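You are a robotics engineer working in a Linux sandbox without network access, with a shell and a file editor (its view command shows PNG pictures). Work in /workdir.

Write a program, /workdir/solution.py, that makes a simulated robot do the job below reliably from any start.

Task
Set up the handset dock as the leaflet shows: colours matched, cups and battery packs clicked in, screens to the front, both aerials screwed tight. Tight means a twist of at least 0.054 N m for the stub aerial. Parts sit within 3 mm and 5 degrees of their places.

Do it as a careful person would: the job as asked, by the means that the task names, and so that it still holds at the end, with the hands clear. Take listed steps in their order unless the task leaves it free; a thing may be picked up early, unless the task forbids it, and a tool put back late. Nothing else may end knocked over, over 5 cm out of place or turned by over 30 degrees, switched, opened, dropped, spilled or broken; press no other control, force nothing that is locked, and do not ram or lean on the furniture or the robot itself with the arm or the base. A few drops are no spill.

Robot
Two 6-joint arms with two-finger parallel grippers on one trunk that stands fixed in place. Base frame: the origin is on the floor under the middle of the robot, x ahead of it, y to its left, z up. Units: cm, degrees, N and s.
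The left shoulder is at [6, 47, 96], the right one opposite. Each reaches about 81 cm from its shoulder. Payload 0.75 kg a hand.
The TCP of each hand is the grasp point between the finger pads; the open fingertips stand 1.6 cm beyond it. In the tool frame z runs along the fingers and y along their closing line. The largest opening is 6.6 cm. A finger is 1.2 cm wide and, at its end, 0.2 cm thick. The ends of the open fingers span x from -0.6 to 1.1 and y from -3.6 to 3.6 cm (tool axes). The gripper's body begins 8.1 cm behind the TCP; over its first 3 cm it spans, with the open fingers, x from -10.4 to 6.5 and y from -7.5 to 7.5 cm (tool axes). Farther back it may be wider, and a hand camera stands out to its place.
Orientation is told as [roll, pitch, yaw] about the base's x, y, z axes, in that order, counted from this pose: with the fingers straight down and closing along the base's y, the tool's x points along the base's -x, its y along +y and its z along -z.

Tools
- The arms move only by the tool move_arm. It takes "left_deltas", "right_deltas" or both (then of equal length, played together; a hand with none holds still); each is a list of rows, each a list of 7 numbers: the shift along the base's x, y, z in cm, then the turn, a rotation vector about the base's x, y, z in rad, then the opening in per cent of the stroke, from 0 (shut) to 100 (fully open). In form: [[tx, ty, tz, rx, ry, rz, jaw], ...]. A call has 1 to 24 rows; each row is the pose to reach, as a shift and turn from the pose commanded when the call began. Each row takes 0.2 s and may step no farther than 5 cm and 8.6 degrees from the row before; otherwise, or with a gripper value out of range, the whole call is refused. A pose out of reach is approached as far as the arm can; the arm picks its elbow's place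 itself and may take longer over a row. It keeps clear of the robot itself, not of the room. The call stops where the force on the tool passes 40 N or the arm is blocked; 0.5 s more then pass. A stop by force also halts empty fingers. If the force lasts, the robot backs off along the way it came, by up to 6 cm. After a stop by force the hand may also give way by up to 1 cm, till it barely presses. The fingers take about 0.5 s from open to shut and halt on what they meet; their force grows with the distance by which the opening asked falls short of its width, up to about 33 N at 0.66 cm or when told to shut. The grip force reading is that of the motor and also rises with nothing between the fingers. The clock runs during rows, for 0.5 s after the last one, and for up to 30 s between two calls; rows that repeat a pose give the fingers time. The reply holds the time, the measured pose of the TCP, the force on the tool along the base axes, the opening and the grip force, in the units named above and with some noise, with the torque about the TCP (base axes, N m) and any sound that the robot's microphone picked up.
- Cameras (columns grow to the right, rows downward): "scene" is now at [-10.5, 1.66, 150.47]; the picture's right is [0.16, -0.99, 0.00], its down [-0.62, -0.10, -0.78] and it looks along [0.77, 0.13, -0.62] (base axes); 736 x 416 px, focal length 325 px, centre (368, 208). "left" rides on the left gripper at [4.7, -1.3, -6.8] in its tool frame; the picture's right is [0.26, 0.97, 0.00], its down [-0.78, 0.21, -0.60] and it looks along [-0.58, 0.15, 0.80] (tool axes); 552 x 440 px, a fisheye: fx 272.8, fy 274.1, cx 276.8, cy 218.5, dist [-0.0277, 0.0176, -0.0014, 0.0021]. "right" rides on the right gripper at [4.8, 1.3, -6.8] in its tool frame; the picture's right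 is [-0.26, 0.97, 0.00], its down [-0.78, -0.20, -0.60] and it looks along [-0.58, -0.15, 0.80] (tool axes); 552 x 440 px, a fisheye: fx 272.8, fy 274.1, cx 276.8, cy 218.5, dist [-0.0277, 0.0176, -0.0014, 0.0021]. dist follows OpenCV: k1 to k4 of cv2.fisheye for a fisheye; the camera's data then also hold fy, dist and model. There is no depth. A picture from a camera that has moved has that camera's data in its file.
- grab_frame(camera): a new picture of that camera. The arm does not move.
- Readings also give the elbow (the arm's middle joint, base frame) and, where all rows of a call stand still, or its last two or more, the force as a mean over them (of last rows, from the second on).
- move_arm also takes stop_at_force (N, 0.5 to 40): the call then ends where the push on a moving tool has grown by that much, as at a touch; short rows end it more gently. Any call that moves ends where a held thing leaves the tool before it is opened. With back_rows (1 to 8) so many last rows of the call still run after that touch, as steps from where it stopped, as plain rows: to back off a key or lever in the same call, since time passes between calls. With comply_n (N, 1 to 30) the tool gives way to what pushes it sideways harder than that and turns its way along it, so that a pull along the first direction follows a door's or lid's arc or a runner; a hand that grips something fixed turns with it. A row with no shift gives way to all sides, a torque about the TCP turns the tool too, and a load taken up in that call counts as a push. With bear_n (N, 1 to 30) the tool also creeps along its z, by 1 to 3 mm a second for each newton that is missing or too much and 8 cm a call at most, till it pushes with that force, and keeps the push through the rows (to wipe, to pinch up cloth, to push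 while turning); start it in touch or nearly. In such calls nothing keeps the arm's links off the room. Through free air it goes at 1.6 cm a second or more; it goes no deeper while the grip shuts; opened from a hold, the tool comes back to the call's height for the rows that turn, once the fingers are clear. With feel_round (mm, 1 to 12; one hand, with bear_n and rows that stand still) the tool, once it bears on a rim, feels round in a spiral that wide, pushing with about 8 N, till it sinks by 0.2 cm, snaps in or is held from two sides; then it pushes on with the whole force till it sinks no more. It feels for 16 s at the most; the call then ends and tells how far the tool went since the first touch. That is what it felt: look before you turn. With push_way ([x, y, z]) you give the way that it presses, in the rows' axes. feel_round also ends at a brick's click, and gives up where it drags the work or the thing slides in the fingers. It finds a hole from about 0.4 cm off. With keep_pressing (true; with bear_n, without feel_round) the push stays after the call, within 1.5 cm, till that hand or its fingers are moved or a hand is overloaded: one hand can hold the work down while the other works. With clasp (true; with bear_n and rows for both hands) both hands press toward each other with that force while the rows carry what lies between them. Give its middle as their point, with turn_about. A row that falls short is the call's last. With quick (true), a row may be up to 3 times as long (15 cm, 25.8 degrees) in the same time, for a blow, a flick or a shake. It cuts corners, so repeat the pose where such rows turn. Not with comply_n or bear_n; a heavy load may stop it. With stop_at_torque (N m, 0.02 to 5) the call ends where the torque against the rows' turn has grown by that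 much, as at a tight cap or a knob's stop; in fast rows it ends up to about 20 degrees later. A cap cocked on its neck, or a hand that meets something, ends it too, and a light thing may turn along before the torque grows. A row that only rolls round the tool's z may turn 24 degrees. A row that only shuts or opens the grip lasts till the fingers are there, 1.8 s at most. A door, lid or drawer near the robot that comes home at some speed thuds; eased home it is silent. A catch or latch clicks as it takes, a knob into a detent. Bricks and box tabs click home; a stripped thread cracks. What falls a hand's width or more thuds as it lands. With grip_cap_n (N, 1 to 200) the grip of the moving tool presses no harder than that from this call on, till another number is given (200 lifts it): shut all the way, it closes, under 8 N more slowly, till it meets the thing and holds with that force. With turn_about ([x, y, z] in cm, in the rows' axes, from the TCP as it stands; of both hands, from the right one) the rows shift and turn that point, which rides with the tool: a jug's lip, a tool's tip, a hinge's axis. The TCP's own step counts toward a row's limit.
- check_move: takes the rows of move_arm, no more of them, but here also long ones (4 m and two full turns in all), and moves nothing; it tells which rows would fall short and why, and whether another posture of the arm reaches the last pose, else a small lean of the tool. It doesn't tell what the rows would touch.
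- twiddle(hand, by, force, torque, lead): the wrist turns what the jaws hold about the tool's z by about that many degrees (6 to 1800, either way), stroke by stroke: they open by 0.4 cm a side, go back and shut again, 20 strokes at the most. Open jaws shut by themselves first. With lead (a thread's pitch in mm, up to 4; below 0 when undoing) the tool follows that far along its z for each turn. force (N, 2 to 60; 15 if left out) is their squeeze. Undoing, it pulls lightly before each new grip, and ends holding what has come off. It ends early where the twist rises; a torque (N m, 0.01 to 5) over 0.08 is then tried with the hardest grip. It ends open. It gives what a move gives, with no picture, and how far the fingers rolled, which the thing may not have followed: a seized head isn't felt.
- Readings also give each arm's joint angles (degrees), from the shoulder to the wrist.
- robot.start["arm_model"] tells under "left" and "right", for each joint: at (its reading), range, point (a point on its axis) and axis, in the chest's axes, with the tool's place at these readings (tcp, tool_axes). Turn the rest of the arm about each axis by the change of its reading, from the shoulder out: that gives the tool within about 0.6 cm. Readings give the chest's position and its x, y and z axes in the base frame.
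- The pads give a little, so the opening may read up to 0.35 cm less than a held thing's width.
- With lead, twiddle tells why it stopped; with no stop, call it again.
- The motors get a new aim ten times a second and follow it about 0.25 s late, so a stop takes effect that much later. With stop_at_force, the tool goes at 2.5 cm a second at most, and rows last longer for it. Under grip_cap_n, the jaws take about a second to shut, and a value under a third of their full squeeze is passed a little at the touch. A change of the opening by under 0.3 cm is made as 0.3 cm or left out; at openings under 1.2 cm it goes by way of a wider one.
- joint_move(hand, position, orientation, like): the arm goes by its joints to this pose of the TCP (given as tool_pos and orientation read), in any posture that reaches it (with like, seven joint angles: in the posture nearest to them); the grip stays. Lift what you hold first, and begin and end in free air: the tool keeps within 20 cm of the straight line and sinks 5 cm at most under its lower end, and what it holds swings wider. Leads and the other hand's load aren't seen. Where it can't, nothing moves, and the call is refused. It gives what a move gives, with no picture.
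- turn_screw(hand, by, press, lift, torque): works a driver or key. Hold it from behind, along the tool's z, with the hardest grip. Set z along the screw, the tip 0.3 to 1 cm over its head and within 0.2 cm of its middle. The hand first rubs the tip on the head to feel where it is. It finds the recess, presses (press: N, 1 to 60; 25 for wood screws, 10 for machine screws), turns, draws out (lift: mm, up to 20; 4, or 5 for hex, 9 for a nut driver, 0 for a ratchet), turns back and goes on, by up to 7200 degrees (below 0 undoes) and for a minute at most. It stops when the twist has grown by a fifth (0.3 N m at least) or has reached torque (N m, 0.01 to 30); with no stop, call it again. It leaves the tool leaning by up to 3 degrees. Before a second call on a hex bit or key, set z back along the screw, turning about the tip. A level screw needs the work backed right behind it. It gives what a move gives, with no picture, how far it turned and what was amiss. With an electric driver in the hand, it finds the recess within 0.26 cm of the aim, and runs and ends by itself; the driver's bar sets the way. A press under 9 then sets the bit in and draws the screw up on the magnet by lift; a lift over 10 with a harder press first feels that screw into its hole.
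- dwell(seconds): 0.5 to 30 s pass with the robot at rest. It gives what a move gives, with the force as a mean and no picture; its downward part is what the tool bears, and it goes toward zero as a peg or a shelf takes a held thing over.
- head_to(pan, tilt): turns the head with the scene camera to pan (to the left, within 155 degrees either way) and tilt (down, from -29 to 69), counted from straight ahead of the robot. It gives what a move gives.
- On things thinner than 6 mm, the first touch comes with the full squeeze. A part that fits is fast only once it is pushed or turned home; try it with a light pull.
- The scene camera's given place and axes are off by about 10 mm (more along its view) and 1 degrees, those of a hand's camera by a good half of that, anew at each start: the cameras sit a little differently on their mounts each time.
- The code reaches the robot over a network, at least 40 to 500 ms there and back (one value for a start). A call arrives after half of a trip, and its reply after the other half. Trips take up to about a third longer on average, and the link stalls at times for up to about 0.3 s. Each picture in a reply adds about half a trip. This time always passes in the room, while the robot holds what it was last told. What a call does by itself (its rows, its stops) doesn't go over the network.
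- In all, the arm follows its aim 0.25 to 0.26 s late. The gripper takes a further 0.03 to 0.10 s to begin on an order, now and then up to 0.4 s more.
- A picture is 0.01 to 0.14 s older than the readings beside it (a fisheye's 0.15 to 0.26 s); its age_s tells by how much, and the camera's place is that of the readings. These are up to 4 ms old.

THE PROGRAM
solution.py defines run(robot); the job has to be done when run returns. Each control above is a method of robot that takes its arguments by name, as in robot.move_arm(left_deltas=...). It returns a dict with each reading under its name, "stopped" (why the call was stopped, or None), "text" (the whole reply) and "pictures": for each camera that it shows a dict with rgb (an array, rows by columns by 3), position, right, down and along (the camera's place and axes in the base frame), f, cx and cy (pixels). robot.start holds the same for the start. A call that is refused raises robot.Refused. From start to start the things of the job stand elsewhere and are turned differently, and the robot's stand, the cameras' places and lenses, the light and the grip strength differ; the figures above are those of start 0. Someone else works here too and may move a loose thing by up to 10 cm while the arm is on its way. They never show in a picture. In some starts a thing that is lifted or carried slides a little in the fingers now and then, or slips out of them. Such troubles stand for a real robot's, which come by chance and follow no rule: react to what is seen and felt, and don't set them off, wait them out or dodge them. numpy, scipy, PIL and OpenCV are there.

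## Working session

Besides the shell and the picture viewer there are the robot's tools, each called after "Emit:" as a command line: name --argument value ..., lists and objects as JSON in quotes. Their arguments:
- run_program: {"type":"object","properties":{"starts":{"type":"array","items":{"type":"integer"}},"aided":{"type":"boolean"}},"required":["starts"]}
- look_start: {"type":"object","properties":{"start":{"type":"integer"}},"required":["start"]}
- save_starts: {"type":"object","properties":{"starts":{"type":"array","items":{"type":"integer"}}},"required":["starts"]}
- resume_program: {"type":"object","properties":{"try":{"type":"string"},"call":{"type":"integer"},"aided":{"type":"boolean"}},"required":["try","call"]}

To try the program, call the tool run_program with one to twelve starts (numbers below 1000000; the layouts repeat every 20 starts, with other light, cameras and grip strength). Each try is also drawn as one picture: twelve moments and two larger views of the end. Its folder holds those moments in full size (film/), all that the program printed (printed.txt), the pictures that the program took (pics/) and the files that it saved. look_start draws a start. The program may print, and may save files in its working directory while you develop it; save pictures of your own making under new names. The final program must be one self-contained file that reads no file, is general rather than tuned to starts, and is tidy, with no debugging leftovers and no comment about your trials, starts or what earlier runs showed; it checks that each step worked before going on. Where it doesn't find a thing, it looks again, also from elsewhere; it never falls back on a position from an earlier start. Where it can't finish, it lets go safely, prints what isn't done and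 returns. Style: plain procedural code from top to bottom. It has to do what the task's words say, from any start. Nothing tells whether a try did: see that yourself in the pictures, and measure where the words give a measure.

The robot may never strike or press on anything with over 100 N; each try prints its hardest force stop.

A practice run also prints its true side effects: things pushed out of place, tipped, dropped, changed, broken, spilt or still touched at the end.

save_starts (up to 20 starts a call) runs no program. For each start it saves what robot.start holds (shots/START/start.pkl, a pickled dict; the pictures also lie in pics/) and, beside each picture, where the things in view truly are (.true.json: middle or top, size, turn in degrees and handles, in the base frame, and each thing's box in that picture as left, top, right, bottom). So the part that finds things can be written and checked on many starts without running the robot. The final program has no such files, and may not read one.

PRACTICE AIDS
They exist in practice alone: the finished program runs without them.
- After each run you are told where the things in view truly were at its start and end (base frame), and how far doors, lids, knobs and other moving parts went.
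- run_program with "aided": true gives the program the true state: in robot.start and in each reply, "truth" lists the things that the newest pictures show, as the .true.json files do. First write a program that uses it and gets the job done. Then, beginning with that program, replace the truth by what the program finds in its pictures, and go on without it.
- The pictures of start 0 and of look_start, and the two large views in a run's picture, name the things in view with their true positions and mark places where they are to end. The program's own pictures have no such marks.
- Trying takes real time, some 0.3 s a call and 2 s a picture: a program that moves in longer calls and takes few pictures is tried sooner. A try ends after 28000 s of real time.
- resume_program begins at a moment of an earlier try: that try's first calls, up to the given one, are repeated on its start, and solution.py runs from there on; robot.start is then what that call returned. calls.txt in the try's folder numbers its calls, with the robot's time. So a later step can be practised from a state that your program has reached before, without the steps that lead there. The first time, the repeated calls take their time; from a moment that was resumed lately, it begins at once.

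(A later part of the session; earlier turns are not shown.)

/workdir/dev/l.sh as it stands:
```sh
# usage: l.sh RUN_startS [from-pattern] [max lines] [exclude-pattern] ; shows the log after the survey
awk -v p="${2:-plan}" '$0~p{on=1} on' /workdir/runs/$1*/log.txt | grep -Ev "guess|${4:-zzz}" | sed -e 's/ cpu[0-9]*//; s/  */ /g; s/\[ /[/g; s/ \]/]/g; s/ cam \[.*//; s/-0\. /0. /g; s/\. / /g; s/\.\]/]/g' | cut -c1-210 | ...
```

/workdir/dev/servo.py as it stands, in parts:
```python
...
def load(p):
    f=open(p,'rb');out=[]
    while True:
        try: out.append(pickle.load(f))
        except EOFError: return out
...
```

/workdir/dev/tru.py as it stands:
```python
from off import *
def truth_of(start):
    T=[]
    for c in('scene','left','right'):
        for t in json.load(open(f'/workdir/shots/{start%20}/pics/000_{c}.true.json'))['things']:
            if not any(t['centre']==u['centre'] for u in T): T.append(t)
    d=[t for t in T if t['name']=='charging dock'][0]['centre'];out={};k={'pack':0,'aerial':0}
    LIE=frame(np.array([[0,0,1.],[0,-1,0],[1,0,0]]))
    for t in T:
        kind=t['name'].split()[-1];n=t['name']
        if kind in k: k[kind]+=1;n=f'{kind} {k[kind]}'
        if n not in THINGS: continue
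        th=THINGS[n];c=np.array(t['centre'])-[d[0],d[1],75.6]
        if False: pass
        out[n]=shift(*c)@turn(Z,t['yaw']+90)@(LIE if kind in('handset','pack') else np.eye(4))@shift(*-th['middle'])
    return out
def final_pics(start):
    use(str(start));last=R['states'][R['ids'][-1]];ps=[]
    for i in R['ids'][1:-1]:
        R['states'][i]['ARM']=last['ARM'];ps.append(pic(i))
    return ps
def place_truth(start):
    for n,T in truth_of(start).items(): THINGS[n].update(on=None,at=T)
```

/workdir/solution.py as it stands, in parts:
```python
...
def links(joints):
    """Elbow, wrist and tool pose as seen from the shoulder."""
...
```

```bash
cd /workdir && sed -n 108,139p src/x_2.py; ls runs; ls runs/017_start10; grep -c . runs/*/log.txt | tail -30; grep -h -E "FORGET|FOUND|NOPICK|ASIDE" runs/*/log.txt | cut -c1-150 | head -40
```

```text
    track(hand, picture, handset, leeway([0.3, 0.15, 0.05], [1, 3, 2]))
    dev_part("handset", hand, handset, handset_seat(colour))
    target = where(handset) @ pose
    dev_note("down", descend(hand, target, 0.25), settle(hand, target, 0.2, 4))
    look(hand)
    clicks = LINK["clicks"]
    grip(hand, 4.6)
    for cap in (10, 200):
        grip(hand, 0, grip_cap_n=cap)
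        dev_note("PINCH", cap, opening(hand), LINK["reading"][hand + "_finger_force"], LINK["clicks"] - clicks, between(target, tool(hand), PAD))
    look(hand)
    grip(hand, WIDEST)
    rise(hand, height)
    look(hand)
    set_pose(handset, handset_seat(colour))
    if LINK["clicks"] > clicks:
        set_pose(riders(handset)[0], pack_seat(handset))


def run(robot):
    wake(robot)
    if survey():
        for colour in ("green", "blue", "yellow"):
            fit_cup(colour)
        for colour, pack in zip(("green", "blue", "yellow"), of_kind("pack")):
            lay_pack(THINGS[colour + " handset"], pack)
            stand_handset(colour)
        for colour in ("green", "blue", "yellow"):
            click_pack(colour)
        for hand in HANDS:
            park(hand)
        look("left")
002_start1
003_start2
004_start2
005_start4
006_start10
006_start30
007_start10
008_start10
009_start10
010_start10
011_start10
012_start30
013_start100
013_start102
013_start107
013_start113
014_start0
014_start10
015_start3
016_start0
016_start10
017_start0
017_start10
018_start0
019_start0
020_start0
021_start2
calls.pkl
calls.txt
film
film.png
fits.pkl
log.txt
pics
printed.txt
solution.py
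states.pkl
runs/008_start10/log.txt:170
runs/009_start10/log.txt:162
runs/010_start10/log.txt:207
runs/011_start10/log.txt:179
runs/012_start30/log.txt:100
runs/013_start100/log.txt:260
runs/013_start102/log.txt:346
runs/013_start107/log.txt:236
runs/013_start113/log.txt:234
runs/014_start0/log.txt:472
runs/014_start10/log.txt:480
runs/015_start3/log.txt:238
runs/016_start0/log.txt:1622
runs/016_start10/log.txt:2773
runs/017_start0/log.txt:977
runs/017_start10/log.txt:831
runs/018_start0/log.txt:553
runs/020_start0/log.txt:40
runs/021_start2/log.txt:771
[669 890s cpu41] ASIDE yellow handset 0.0
[669 890s cpu41] FORGET yellow handset
[670 892s cpu41] FORGET yellow handset
[675 898s cpu42] FOUND yellow handset 0.63 [ 4.57 22.15  1.33] [ 1.  0. -0.]
[738 992s cpu44] FORGET yellow handset
[738 992s cpu44] NOPICK yellow handset 6.6
[740 996s cpu44] FORGET yellow handset
[747 1013s cpu45] FOUND yellow handset 0.75 [-12.32   5.79   6.51] [-0. -0.  1.]
[756 1030s cpu46] FORGET yellow handset
[756 1030s cpu46] NOPICK yellow handset 6.6
[758 1033s cpu46] FORGET yellow handset
[765 1052s cpu47] FOUND yellow handset 0.6 [-12.28   5.8    6.51] [-0. -0.  1.]
[773 1062s cpu47] FORGET yellow handset
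[773 1062s cpu47] NOPICK yellow handset 6.6
[775 1065s cpu47] FORGET yellow handset
[782 1083s cpu48] FOUND yellow handset 0.66 [-12.25   5.77   6.5 ] [-0. -0.  1.]
[790 1093s cpu49] FORGET yellow handset
[790 1093s cpu49] NOPICK yellow handset 6.6
[792 1096s cpu49] FORGET yellow handset
[799 1113s cpu50] FOUND yellow handset 0.72 [-12.28   5.81   6.5 ] [-0. -0.  1.]
[806 1122s cpu50] FORGET yellow handset
[806 1122s cpu50] NOPICK yellow handset 6.6
[808 1125s cpu50] FORGET yellow handset
[815 1143s cpu51] FOUND yellow handset 0.61 [-12.28   5.8    6.51] [-0. -0.  1.]
[822 1152s cpu52] FORGET yellow handset
[822 1152s cpu52] NOPICK yellow handset 6.6
[824 1156s cpu52] FORGET yellow handset
[831 1175s cpu53] FOUND yellow handset 0.71 [-12.27   5.72   6.51] [-0. -0.  1.]
[840 1191s cpu53] FORGET yellow handset
[840 1191s cpu53] NOPICK yellow handset 6.6
[842 1194s cpu53] FORGET yellow handset
[849 1215s cpu54] FOUND yellow handset 0.7 [-12.35   5.82   6.51] [-0. -0.  1.]
[859 1232s cpu55] FORGET yellow handset
[859 1232s cpu55] NOPICK yellow handset 6.6
[861 1236s cpu55] FORGET yellow handset
[868 1254s cpu56] FOUND yellow handset 0.65 [-12.27   5.78   6.51] [0. 0. 1.]
[875 1262s cpu56] FORGET yellow handset
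[875 1262s cpu56] NOPICK yellow handset 6.6
[151 273s cpu26] FORGET blue cup
[151 273s cpu26] NOPICK blue cup 6.18
```

```bash
cd /workdir && sh dev/l.sh 017_start10 plan 230 "TRUTH| fit |push|lower|press|down "; ls dev; cat dev/dry.py
```

```text
[68 131s] plan green cup right total 1.75 pick 0.0 place 0.0 to [-12.5 -12 2.1] [0 0 1] grasp [0 0 1.78] dir [0 0 -1] [0 0 -1] [54 40 83 4 56 113]
[88 175s] plan green cup left total 0.21 pick 0.01 place 0.02 to [0 1 4.34] [0 0 1] grasp [0 -0.01 1.78] dir [0.13 -0.22 -0.97] [0 -0.26 -0.97] [-42 46 68 -11 54 49]
[101 199s] ATTEMPT green cup left 0 [-1 1]
[108 205s] hover [0.33 -0.33 0.83] [-2.7 -4.5 0] F [-2 1 -5] gap 3.67
[119 217s] !! move_arm None ['heard: snap']
[119 217s] CLICK
[124 222s] plan blue cup right total 1.83 pick 0.0 place -0.0 to [-12.5 -12 2.1] [0 0 1] grasp [0 0 1.78] dir [0 0 -1] [0 0 -1] [54 41 82 4 57 -66]
[147 260s] plan blue cup left total 0.29 pick 0.01 place 0.02 to [0.02 10.99 4.34] [0 0 1] grasp [0 0.01 1.78] dir [0.13 -0.22 -0.97] [0 0.26 -0.97] [-43 47 67 14 74 -141]
[151 273s] FORGET blue cup
[151 273s] NOPICK blue cup 6.18
[153 275s] FORGET blue cup
[159 291s] FOUND blue cup 0.72 [-13.68 -2.64 2.1] [0 0 1]
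[159 291s] plan blue cup left total 0.19 pick 0.0 place 0.0 to [0.02 10.99 4.34] [0 0 1] grasp [0 0 1.78] dir [0 0 -1] [0 0 -1] [-38 40 79 3 59 -133]
[174 318s] ATTEMPT blue cup left 0 [-1 1]
[182 325s] hover [0.36 -0.27 0.9] [-2.7 -4.6 0.1] F [1 -2 -2] gap 3.67
[194 338s] !! move_arm None ['heard: snap']
[194 338s] CLICK
[199 343s] plan yellow cup right total 2.11 pick 0.77 place 1.12 to [0.14 -8.95 4.33] [0 0 1] grasp [0 -0.15 2.66] dir [-0.01 0.26 -0.97] [0 0.26 -0.97] [42 51 58 16 62 126]
[212 366s] ATTEMPT yellow cup right 0 [-1 -1]
[220 374s] hover [0.4 0.27 1.07] [2.8 -4.4 0] F [-6 -7 2] gap 3.67
[234 389s] !! move_arm None ['heard: snap']
[234 389s] CLICK
[239 394s] plan pack 1 left total 0.22 pick 0.01 place 0.0 to [3.39 39.01 2.99] [1 0 -0] grasp [1.58 0 0] dir [0 0 -1] [0 0 -1] [-4 30 99 3 49 -7]
[255 417s] ATTEMPT pack 1 left 0 [1 -1]
[261 423s] hover [-0.33 0.41 1.04] [4.9 2.9 0] F [7 1 -4] gap 4.08
[271 432s] END [-0.09 0 0.51] [0.1 0.3 -0.4] F [-5 3 6] gap 4.08
[276 437s] LEFT [-0.02 0.01 0.48] [0.2 0.7 -0.3] F [-1 0 -5] gap 6.59
[276 437s] plan green handset left total 2.99 pick 0.04 place 0.11 to [-12.5 30 6.51] [0 0 1] grasp [-0.02 0 6.99] dir [-0.5 0.01 -0.87] [-0.43 -0.75 -0.5] [6 31 117 -42 79 148]
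[301 468s] plan green handset left total 0.46 pick 0.08 place 0.07 to [0.01 1.1 9.52] [0 0 1] grasp [0.01 0 6.98] dir [0.13 0.22 -0.97] [0.26 0 -0.97] [-50 42 65 15 62 -60]
[320 496s] ATTEMPT green handset left 0
[328 504s] hover [-0.03 -0.03 3.62] [0 0.2 -0.3] F [7 -9 -2] gap 5.13
[341 515s] floor [0.17 0.03 0.13] [0.2 -0.2 -0.7] F [6 -6 3] gap 5.13
[342 515s] END [0.21 0.07 0.06] [0.2 -0.7 -0.2] F [6 -6 3] gap 5.13
[347 521s] LEFT [0.03 0.04 -0.02] [-0.3 -0.3 -0.3] F [0 0 -5] gap 6.59
[347 521s] plan pack 2 left total 0.2 pick 0.0 place 0.0 to [3.3 30.48 2.99] [1 0 -0] grasp [1.58 0 0] dir [0 0 -1] [0 0 -1] [-15 31 96 3 51 -22]
[361 541s] ATTEMPT pack 2 left 0 [1 -1]
[366 546s] hover [-0.47 0.39 1.23] [4.9 3 0.1] F [1 1 2] gap 4.08
[376 555s] END [-0.09 0 0.45] [-0.2 -0.1 -0.2] F [-10 3 11] gap 4.08
[381 560s] LEFT [-0.05 0.01 0.41] [0.4 0.4 -0.1] F [-1 0 -5] gap 6.59
[381 560s] plan blue handset left total 2.61 pick 0.04 place 0.09 to [0 30 6.51] [0 0 1] grasp [-0.02 0 6.99] dir [-0.5 -0.02 -0.86] [-0.43 -0.75 -0.5] [4 46 83 -42 91 134]
[407 592s] plan blue handset left total 0.5 pick 0.06 place 0.25 to [-0.08 11.02 9.52] [0 0 1] grasp [0.01 0 6.99] dir [0.35 0.61 -0.71] [0.71 0 -0.71] [-51 24 110 71 33 -110]
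[422 619s] ASIDE blue handset 5.13
[434 634s] plan blue handset left total 0.5 pick 0.06 place 0.25 to [-0.08 11.02 9.52] [0 0 1] grasp [0.01 0 6.99] dir [0.61 0.35 -0.71] [0.71 0 -0.71] [-51 24 110 71 33 -110]
[441 642s] FORGET blue handset
[441 642s] NOPICK blue handset 6.59
[443 645s] FORGET blue handset
[447 654s] FOUND blue handset 0.79 [-0.08 30.02 6.51] [0 0 1]
[447 654s] plan blue handset left total 0.5 pick 0.08 place 0.23 to [-0.08 11.02 9.52] [0 0 1] grasp [0 0 8.98] dir [0 0 -1] [0 0 -1] [-38 34 74 3 70 -43]
[463 674s] ATTEMPT blue handset left 0
[467 678s] hover [0.08 0.02 3.71] [-0.3 0 -0.2] F [-2 3 -0] gap 5.13
[474 684s] floor [0.06 -0.03 0.02] [-0.1 -0.1 0.3] F [2 -2 8] gap 5.13
[475 684s] END [0.07 0.02 0.03] [0.4 -0.2 0.4] F [2 -2 8] gap 5.13
[480 690s] LEFT [1.64 -0.71 0.22] [-3.9 -8.2 0.4] F [1 1 -4] gap 6.59
[480 690s] plan pack 3 left total 0.53 pick 0.01 place 0.33 to [3.34 21.92 3] [1 0 -0] grasp [1.58 0 0.01] dir [-0.26 -0.02 -0.97] [-0.26 0 -0.97] [-23 45 72 -3 75 153]
[494 717s] ATTEMPT pack 3 left 0 [1 -1]
[503 726s] hover [-0.36 0.27 1.33] [4.9 2.6 0.2] F [-4 2 -2] gap 4.08
[513 735s] END [-0.29 0.04 0.77] [-0.7 1.8 0.4] F [-10 6 10] gap 4.08
[518 740s] LEFT [-0.41 0.09 0.19] [1.5 9.1 0.1] F [0 0 -4] gap 6.59
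[518 740s] plan yellow handset left total 2.77 pick 0.11 place 0.12 to [0 30 6.51] [0 0 1] grasp [-0.02 0 4.99] dir [-0.5 0 -0.87] [-0.43 -0.75 -0.5] [4 49 83 -42 90 136]
[546 780s] plan yellow handset left total 0.76 pick 0.06 place 0.31 to [-0.04 -8.98 9.52] [0 0 1] grasp [0.01 0 6.99] dir [0.35 0.61 -0.71] [0.71 0 -0.71] [-64 53 55 50 57 90]
[561 805s] ATTEMPT yellow handset left 0
[567 810s] hover [0 -0.02 3.72] [0 0.3 0.1] F [-2 2 -6] gap 5.13
[580 821s] floor [-0.18 -0.03 0.12] [-1 0.9 0.4] F [0 6 1] gap 5.13
[581 821s] END [-0.06 -0.03 0.07] [-1.2 -0.1 0.4] F [0 6 1] gap 5.13
[586 827s] LEFT [0.02 -0.04 0.13] [-0.6 -0.8 -0] F [0 1 -5] gap 6.59
[586 827s] pinch green handset left 0.01 [0 -0.17 -0.98] [0.55 0 7.21] [-43 44 59 -5 68 -136]
[590 840s] handset [0.07 0.05 0] [-0.1 -0.8 -0.2] F [1 -2 4] M [0.11, 0.01, -0.02] gap 6.59
[598 853s] PINCH 10 4.05 8.9 0 [-0.01 0.04 0.21 0 -0.01 -0]
[599 854s] !! move_arm None ['heard: snap']
[599 854s] PINCH 200 3.43 33.1 1 [-0.11 0.04 0.2 0 0 -0]
[604 858s] pinch blue handset left 0.0 [0 0 -1] [0.55 0 7.21] [-38 36 74 3 68 47]
[607 867s] handset [0.14 0.02 0.01] [-0.1 -0.6 -0.1] F [-3 2 1] M [-0.09, -0.03, 0.07] gap 6.59
[614 879s] PINCH 10 4.02 8.6 0 [-0.07 -0.07 0.04 0 0.01 -0]
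[615 880s] !! move_arm None ['heard: snap']
[615 880s] PINCH 200 3.43 33.7 1 [-0.2 -0.09 0.02 0 0.01 -0]
[620 885s] pinch yellow handset right 0.01 [0 0.34 -0.94] [0.55 0 7.21] [40 45 59 21 63 124]
[623 895s] handset [0.02 0.01 0] [-0.1 0.1 0.5] F [-4 -3 0] M [-0.01, 0.06, 0.05] gap 6.59
[630 906s] PINCH 10 4.13 7.5 0 [-0.08 0.07 -0.03 0 0.01 -0]
[631 907s] !! move_arm None ['heard: snap']
[631 907s] PINCH 200 3.43 33.0 1 [-0.08 0.07 -0.02 0 0.01 0]
arm0.py
base.py
crop.py
crops.py
cupgrasp.py
dry.py
dry2.py
dry3.py
e1.py
e2.py
e3.py
e4.py
ed.py
fit1.py
flips.py
kin.py
l.sh
lg.sh
lib1.py
mk.sh
mont.py
off.py
plot.py
sag.py
servo.py
servo2.py
servo3.py
shapefit.py
shapes0.py
srch.py
step.py
step2.py
stiff.py
stiff2.py
tru.py
vis0.py
vis1.py
x1.py
x2.py
x3.py
x4.py
x5.py
z.py
"""plans the whole job on true layouts with ideal arms"""
from tru import *
import time
def ideal(s):
    THINGS.clear();add_kit();place_truth(s)
    d=[t for t in json.load(open(f'/workdir/shots/{s%20}/pics/000_scene.true.json'))['things'] if t['name']=='charging dock'][0]['centre']
    LINK.update(reading={'t':0},unknown=0)
    for h in HANDS: ARM[h]=dict(base=shift(-d[0],-d[1],-75.6)@SHOULDER[h],offset=np.zeros(6),mount=MOUNT[h])
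    return d
def go(t,goal,onto):
    out=[]
    for k in range(5):
        m=plan(t,goal)
        if m is None: out.append('NONE');break
        h,g,a,b,fin=m;attach(t,None,b);T=b@g['pose'];q=np.degrees(joints_for(h,T))
        out.append(f"{h[0]}{np.degrees(np.arccos(-(a@g['pose'])[2,2])):.0f}>{np.degrees(np.arccos(-T[2,2])):.0f}"+(f"/J3 {q[2]:.0f}" if fin else ''))
        if fin: break
    attach(t,onto,goal);return t['name'][:2]+t['kind'][0]+':'+','.join(out)
if __name__=='__main__':
  for s in map(int,sys.argv[1:]):
    open('log.txt','w');d=ideal(s);t0=time.process_time();o=[]
    if not all(is_placed(t) for t in parts()): print(s,'incomplete truth',[t['name'] for t in parts() if not is_placed(t)])
    for c in('green','blue','yellow'): o.append(go(THINGS[c+' cup'],cup_seat(c),'dock'))
    for c,n in zip(('yellow','blue','green'),'123'): o.append(go(THINGS['pack '+n],pack_seat(THINGS[c+' handset'],.4),c+' handset'))
    for c in('green','yellow','blue'): o.append(go(THINGS[c+' handset'],handset_seat(c),'dock'))
    for c in('blue','green','yellow'): o.append(go(THINGS[c+' stylus'],stylus_seat(c),'dock'))
    for c,n in(('left','1'),('right','2')): o.append(go(THINGS['aerial '+n],aerial_seat(c),'dock'))
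    print(s,d[:2],f'{time.process_time()-t0:.0f}s',' '.join(o));os.rename('log.txt',f'dry{s}.txt')
```

```bash
cd /workdir && cp -r src keep/src_ctx6 && cat dev/tru.py | head -50; grep -h " fit " runs/021_start2/log.txt runs/017_start10/log.txt runs/018_start0/log.txt| grep -oE "\| dock [0-9.]+ [0-9]+" | awk '{printf "%.1f\n",$3}' | sort | uniq -c; sh dev/l.sh 021_start2 "stroke 11 " 40 "TRUTH| fit "
```

```text
from off import *
def truth_of(start):
    T=[]
    for c in('scene','left','right'):
        for t in json.load(open(f'/workdir/shots/{start%20}/pics/000_{c}.true.json'))['things']:
            if not any(t['centre']==u['centre'] for u in T): T.append(t)
    d=[t for t in T if t['name']=='charging dock'][0]['centre'];out={};k={'pack':0,'aerial':0}
    LIE=frame(np.array([[0,0,1.],[0,-1,0],[1,0,0]]))
    for t in T:
        kind=t['name'].split()[-1];n=t['name']
        if kind in k: k[kind]+=1;n=f'{kind} {k[kind]}'
        if n not in THINGS: continue
        th=THINGS[n];c=np.array(t['centre'])-[d[0],d[1],75.6]
        if False: pass
        out[n]=shift(*c)@turn(Z,t['yaw']+90)@(LIE if kind in('handset','pack') else np.eye(4))@shift(*-th['middle'])
    return out
def final_pics(start):
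    use(str(start));last=R['states'][R['ids'][-1]];ps=[]
    for i in R['ids'][1:-1]:
        R['states'][i]['ARM']=last['ARM'];ps.append(pic(i))
    return ps
def place_truth(start):
    for n,T in truth_of(start).items(): THINGS[n].update(on=None,at=T)
      2 0.0
      9 0.1
      2 0.2
      7 0.3
     16 0.4
     36 0.5
     42 0.6
     36 0.7
     72 0.8
     50 0.9
      3 1.0
[171 437s] stroke 11 True [-0.1 0.01 -0.05 0 0 0] [0.21, 0.1, 0.13] 1.04 14.5
[173 438s] free [-0.02 0.07 0.13] [0.6 -0.7 -95] F [4 -5 -3] gap 2.45
[173 438s] RAW 
[174 443s] back [-0.1 0 -0.03 0 0 -0.01] True
[176 449s] !! move_arm stopped in row 8 (left hand): the torque grew by the amount asked; the commanded pose is now the measured one ['stopped in row 8 (left hand): the torque grew by the amount asked; the comm
[176 449s] stroke 12 False [-0.22 -0.02 -0.06 0 0.01 1.34] [-0.07, -0.09, -0.27] 1.04 15.1
[178 451s] free [-0.03 0.08 0.05] [0.3 0 -95] F [-1 1 -0] gap 2.45
[178 451s] RAW 
[181 457s] back [0.41 -0.24 1.11 0.01 -0.02 0] False
[183 461s] !! move_arm stopped in row 4 (left hand): the torque grew by the amount asked; the commanded pose is now the measured one ['stopped in row 4 (left hand): the torque grew by the amount asked; the comm
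[183 461s] stroke 13 False [-0.05 -0.44 1.12 -0.02 0 1.89] [-0.03, -0.11, -0.21] 0.94 14.5
[185 463s] free [0.01 0.08 0.04] [0.1 0.2 -95] F [-3 4 -1] gap 2.34
[185 463s] RAW 
[188 467s] back [0.27 -0.09 1.17 -0.02 -0.03 0.01] False
[190 472s] !! move_arm stopped in row 6 (left hand): the torque grew by the amount asked; the commanded pose is now the measured one ['stopped in row 6 (left hand): the torque grew by the amount asked; the comm
[190 472s] stroke 14 False [-0.28 -0.4 0.95 -0.02 0.02 1.52] [-0.07, -0.05, -0.22] 0.97 18.2
[192 474s] free [0.01 0.07 0.02] [0.1 0 -95] F [-2 3 -1] gap 2.38
[192 474s] RAW 
[195 478s] back [0.16 -0.19 0.74 0 -0.02 0] False
[197 485s] !! move_arm stopped in row 10 (left hand): the torque grew by the amount asked; the commanded pose is now the measured one ['stopped in row 10 (left hand): the torque grew by the amount asked; the co
[197 485s] stroke 15 False [-0.44 -0.26 0.67 -0.02 0.02 1.14] [0.04, -0.03, -0.26] 0.97 17.0
[199 487s] free [0.02 0.06 0.03] [0.2 -0.2 -95] F [0 1 -0] gap 2.38
[199 487s] RAW 
[202 492s] back [0.19 -0.19 0.58 0 -0.01 -0] False
[204 495s] !! move_arm stopped in row 3 (left hand): the torque grew by the amount asked; the commanded pose is now the measured one ['stopped in row 3 (left hand): the torque grew by the amount asked; the comm
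[204 495s] stroke 16 False [-0.06 -0.37 0.84 -0.01 0 1.94] [-0.05, -0.08, -0.22] 0.97 17.8
[206 497s] free [0.03 0.06 0.02] [0.2 0 -95] F [-5 5 -1] gap 2.38
[206 497s] RAW 
[209 501s] back [0.11 -0.23 0.72 -0.03 -0.01 0.01] False
[211 510s] stroke 17 True [-0.06 0.03 0.41 -0.01 0.03 0.02] [0.24, 0.08, 0.16] 1.01 18.6
[213 511s] free [0.03 0.05 0.04] [0.3 -0.2 -95] F [5 -4 -3] gap 2.41
[213 511s] RAW 
[215 518s] back [0.13 -0.12 0.5 -0.02 0 0] True
[217 520s] !! move_arm stopped in row 3 (left hand): the torque grew by the amount asked; the commanded pose is now the measured one ['stopped in row 3 (left hand): the torque grew by the amount asked; the comm
[217 520s] stroke 18 False [-0.03 -0.1 0.26 -0.02 0 2.03] [0.0, -0.05, -0.2] 1.01 33.2
[219 522s] free [0.03 0.06 0.03] [0.1 0.1 -95] F [-3 3 -1] gap 2.38
[219 522s] RAW 
[222 526s] back [0.01 -0.14 0.4 -0.01 0 0.01] False
[224 535s] stroke 19 True [-0.19 0.1 0.37 0 0.03 0.03] [0.25, -0.02, 0.19] 0.97 32.8
[226 536s] free [0.02 0.05 0.05] [0.1 -0.1 -95] F [4 -4 -3] gap 2.38
```

```bash
cd /workdir && cat > dev/stops.py <<'E'
import sys,pickle,numpy as np
sys.path.insert(0,'/workdir')
from solution import *
f=open(f'/workdir/runs/{sys.argv[1]}/calls.pkl','rb');C=[]
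try:
    while 1:C.append(pickle.load(f))
except EOFError:pass
a,b=int(sys.argv[2]),int(sys.argv[3])
for c,d in zip(C,C[1:]):
    if a<=c['n']<=b and c['h']==d['h']:
        aim=d['before']; 
        print(c['n'],c['name'][:5],c['h'][0],'tool',c['tool'][:3,3],'aim-sensed',links(aim)[2][:3,3]-links(c['q'])[2][:3,3],np.degrees(aim-c['q']).round(1),'bias',np.degrees(c['bias']).round(1),'gap',c['gap'],'F',np.round(c['F']))
E
python3 dev/stops.py 021_start2 172 186;echo; grep -n "joint_move" runs/021_start2/calls.txt; python3 dev/stops.py 021_start2 232 262; grep -n "left the tool" runs/*/log.txt | cut -c1-400 | head
```

```text
172 move_ l tool [ 4.33 14.87 10.82] aim-sensed [ 0.49 -0.11  1.64] [ 0.3 -1.6 -0.3 -0.4 -0.   0.6] bias [-0.  -0.2  0.  -0.  -0.1  0.1] gap 2.45 F [ 4. -5. -3.]
174 move_ l tool [ 4.51 14.58 10.64] aim-sensed [ 0.45 -0.06  0.88] [ 0.4 -0.5 -1.2 -0.1  0.3 -0.2] bias [-0.  -0.2  0.  -0.  -0.1  0.1] gap 2.45 F [-12.  12.  -0.]
175 move_ l tool [ 4.54 14.54 10.63] aim-sensed [ 0.42 -0.02  0.89] [ 0.3 -0.7 -0.7  0.1  0.  -0.2] bias [-0.  -0.2  0.  -0.  -0.1  0.1] gap 1.04 F [-8.  8.  1.]
176 move_ l tool [ 4.2  14.62 10.61] aim-sensed [0. 0. 0.] [0. 0. 0. 0. 0. 0.] bias [-0.  -0.2  0.  -0.  -0.1  0.1] gap 1.04 F [-5.  7. -3.]
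177 move_ l tool [ 4.18 14.64 10.61] aim-sensed [ 0.02 -0.02 -0.  ] [-0.  -0.   0.1  0.1 -0.2  0. ] bias [-0.  -0.2  0.  -0.  -0.1  0.1] gap 2.45 F [-1.  1. -0.]
179 move_ l tool [ 4.86 14.32 11.78] aim-sensed [-0.02  0.19 -0.26] [ 0.4 -1.3  2.6 -1.1 -2.  -0.5] bias [-0.  -0.2  0.  -0.  -0.1  0.1] gap 2.45 F [-12.  12.  -1.]
180 move_ l tool [ 4.94 14.3  11.78] aim-sensed [-0.09  0.2   0.7 ] [ 0.4 -2.6  3.2 -1.2 -1.8  0. ] bias [-0.  -0.2  0.  -0.  -0.1  0.1] gap 2.45 F [ 11. -13.  -0.]
181 move_ l tool [ 4.95 14.26 11.91] aim-sensed [-0.09  0.23  0.59] [ 0.5 -2.7  3.6 -1.3 -2.1  0.2] bias [ 0.  -0.4  0.2 -0.2 -0.3  0.1] gap 2.45 F [ 6. -7. -0.]
182 move_ l tool [ 4.6  14.18 11.79] aim-sensed [0.26 0.31 0.71] [ 0.7 -2.7  3.2 -0.9 -2.4  0.1] bias [ 0.1 -0.5  0.4 -0.4 -0.5  0.1] gap 0.97 F [ 2. -5.  0.]
183 move_ l tool [ 4.37 14.1  11.79] aim-sensed [0. 0. 0.] [0. 0. 0. 0. 0. 0.] bias [ 0.1 -0.5  0.4 -0.4 -0.5  0.1] gap 0.94 F [-9. 11. -0.]
184 move_ l tool [ 4.36 14.1  11.79] aim-sensed [0.01 0.   0.  ] [ 0.   0.  -0.   0.  -0.   0.4] bias [ 0.1 -0.5  0.4 -0.4 -0.5  0.1] gap 2.34 F [-3.  4. -1.]
186 move_ l tool [ 4.72 14.49 11.85] aim-sensed [ 0.11 -0.   -0.29] [ 0.2  0.5 -0.5 -0.3 -0.   0.7] bias [ 0.1 -0.5  0.4 -0.4 -0.5  0.1] gap 2.34 F [-11.  12.  -0.]

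1:1 2.0 s joint_move
2:2 3.7 s joint_move
248:248 581.8 s joint_move
389:389 929.5 s joint_move
232 move_ l tool [ 4.94 14.73 10.84] aim-sensed [ 0.21  0.06 -0.33] [ 0.1  0.2  0.3  0.4 -0.7  0.3] bias [-0.1  0.2  1.3 -0.3 -1.1  0.6] gap 2.38 F [-12.  11.   1.]
233 move_ l tool [ 5.06 14.76 10.76] aim-sensed [-0.13 -0.3  -0.26] [-0.4 -0.3  1.   0.2 -1.1  0.7] bias [-0.1  0.2  1.3 -0.3 -1.1  0.6] gap 2.38 F [-11.  12.  -0.]
234 move_ l tool [ 4.97 14.79 10.81] aim-sensed [-0.16 -0.28 -0.01] [-0.4 -1.   1.7  0.1 -1.6  0.7] bias [-0.1  0.2  1.4 -0.2 -1.1  0.6] gap 2.38 F [-5.  7. -1.]
235 move_ l tool [ 4.92 14.77 10.8 ] aim-sensed [-0.11 -0.25  0.  ] [-0.4 -1.   1.7  0.  -1.6  0.7] bias [-0.1  0.2  1.5 -0.2 -1.3  0.6] gap 1.01 F [ 3. -4.  2.]
236 move_ l tool [ 4.26 15.2  10.83] aim-sensed [ 0.18 -0.04  0.59] [ 0.  -1.2  1.8  2.  -3.5  0. ] bias [-0.1  0.2  1.5 -0.2 -1.3  0.6] gap 1.01 F [ 6. -6. -3.]
237 move_ l tool [ 4.3  15.11 11.11] aim-sensed [0.15 0.06 0.31] [-0.1 -0.9  1.8  2.8 -3.3 -1.3] bias [-0.1  0.2  1.5 -0.2 -1.3  0.6] gap 2.41 F [ 6. -6. -3.]
239 move_ l tool [ 5.64 15.55 10.6 ] aim-sensed [ 0.26 -0.06 -0.32] [ 0.1 -0.3  0.9  0.1 -1.7  0.2] bias [-0.1  0.2  1.5 -0.2 -1.3  0.6] gap 2.45 F [-15.  14.   2.]
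240 move_ l tool [ 5.63 15.44 10.49] aim-sensed [ 0.2  -0.11  0.69] [-0.1 -1.9  2.   0.4 -1.9  0.4] bias [-0.1  0.2  1.5 -0.2 -1.3  0.6] gap 2.45 F [  9. -11.   0.]
241 move_ l tool [ 5.62 15.43 10.49] aim-sensed [ 0.27 -0.06  0.69] [-0.1 -1.9  2.   0.6 -2.   0.1] bias [-0.1  0.1  1.6 -0.1 -1.5  0.5] gap 2.45 F [-5.  3. -4.]
242 move_ l tool [ 5.53 15.36 10.52] aim-sensed [0.36 0.01 0.66] [ 0.  -1.8  2.   0.5 -2.1  0.3] bias [-0.1  0.1  1.7 -0.  -1.6  0.4] gap 1.01 F [-2.  0.  0.]
243 move_ l tool [ 5.64 15.37 10.49] aim-sensed [1.16 0.97 0.53] [ 1.4 -1.7  2.1  0.7 -2.5  1.1] bias [-0.1  0.1  1.7 -0.  -1.6  0.4] gap 1.01 F [-1. -5.  1.]
244 move_ l tool [ 5.62 15.39 10.51] aim-sensed [1.18 0.95 0.51] [ 1.4 -1.7  2.   0.6 -2.5  1.1] bias [-0.1  0.1  1.7 -0.  -1.6  0.4] gap 3.49 F [-4.  4. -0.]
245 move_ l tool [ 6.79 16.24 11.7 ] aim-sensed [0.23 0.   1.11] [ 0.  -2.2  1.9  0.3 -1.6  0.8] bias [-0.1  0.1  1.7 -0.  -1.6  0.4] gap 3.49 F [-1.  1. -4.]
246 move_ l tool [ 6.84 16.13 15.45] aim-sensed [-0.16 -0.23  0.88] [-0.5 -2.5  3.   0.4 -2.1  0.5] bias [-0.2 -0.1  1.9 -0.  -1.7  0.5] gap 3.49 F [-3.  3. -3.]
248 joint l tool [ 6.95 16.12 14.86] aim-sensed [ 0.06 -0.18  1.98] [-0.2 -2.3  0.3  0.2 -0.2  0.4] bias [-0.2 -0.2  2.1  0.  -1.8  0.4] gap 3.49 F [ 14. -13.   0.]
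250 move_ r tool [ -2.85 -22.28  12.16] aim-sensed [-0.18  0.1   0.37] [ 0.3 -0.7  0.3 -0.1  0.   0.1] bias [ 0.   0.1 -0.1 -0.   0.  -0. ] gap 3.46 F [ 1. -0.  2.]
252 move_ r tool [ -2.66 -22.36  10.5 ] aim-sensed [-0.09 -0.17  0.31] [-0.1 -0.8  0.6  0.  -0.2  0. ] bias [ 0.  -0.1  0.1  0.   0.1 -0. ] gap 3.46 F [1. 1. 3.]
253 move_ r tool [ -2.83 -22.4    8.95] aim-sensed [-0.23  0.13  0.29] [ 0.4 -0.6  0.3 -0.2 -0.   0.1] bias [ 0.1 -0.2  0.2  0.1  0.  -0. ] gap 3.46 F [2. 0. 3.]
254 move_ r tool [ -2.84 -22.38   7.46] aim-sensed [-0.26  0.09  0.19] [ 0.5 -0.5  0.4 -0.5  0.   0.6] bias [ 0.1 -0.3  0.3  0.   0.1 -0.1] gap 3.46 F [1. 1. 3.]
256 move_ r tool [ -2.94 -22.41   7.02] aim-sensed [-0.29  0.12  0.22] [ 0.4 -0.6  0.5 -0.1 -0.1  0.3] bias [ 0.1 -0.3  0.3 -0.1  0.1  0.1] gap 3.46 F [ 1. -0.  4.]
257 move_ r tool [ -3.02 -22.47   6.99] aim-sensed [0.07 0.22 1.23] [ 0.2 -2.   0.5 -0.2 -0.2  0.1] bias [ 0.1 -0.3  0.4 -0.   0.1  0.1] gap 3.46 F [ 4.  4. -4.]
258 move_ r tool [ -3.05 -22.42   7.08] aim-sensed [0.1  0.16 1.14] [ 0.2 -1.8  0.4 -0.4 -0.1  0.1] bias [ 0.1 -0.3  0.5 -0.   0.   0.1] gap 1.01 F [ 5.  4. -1.]
259 move_ r tool [ -3.1  -22.46   8.52] aim-sensed [0.42 0.5  1.6 ] [ 0.1 -2.1 -0.2 -0.1 -0.3 -0.4] bias [ 0.1 -0.3  0.5 -0.   0.   0.1] gap 1.01 F [-1.  0. -5.]
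260 move_ r tool [ -3.07 -22.39  12.4 ] aim-sensed [0.3  0.36 1.58] [ 0.1 -2.  -0.2 -0.  -0.2 -0.5] bias [ 0.1 -0.4  0.5 -0.1 -0.1  0. ] gap 1.01 F [-0. -0. -4.]
261 move_ r tool [  2.99 -16.83  17.16] aim-sensed [0.22 0.04 0.97] [-0.2 -0.9 -0.4  0.2  0.1 -0.5] bias [ 0.1 -0.4  0.5 -0.1 -0.1 -0.1] gap 1.01 F [-9. -6. -2.]
262 move_ r tool [  4.51 -14.59  15.51] aim-sensed [ 0.16 -0.1   0.93] [-0.2 -1.5  0.9  0.1 -0.8 -0.5] bias [ 0.1 -0.4  0.5 -0.1 -0.1 -0.1] gap 1.01 F [-11.  -7.  -2.]
runs/014_start0/log.txt:330:[188 308s cpu27]   !! move_arm stopped in row 4 (left hand): the held thing left the tool; the commanded pose is now the measured one ['stopped in row 4 (left hand): the held thing left the tool; the commanded pose is now the measured one']
runs/017_start0/log.txt:770:[669 890s cpu41]   !! move_arm stopped in row 5 (left hand): the held thing left the tool; the commanded pose is now the measured one ['stopped in row 5 (left hand): the held thing left the tool; the commanded pose is now the measured one']
```

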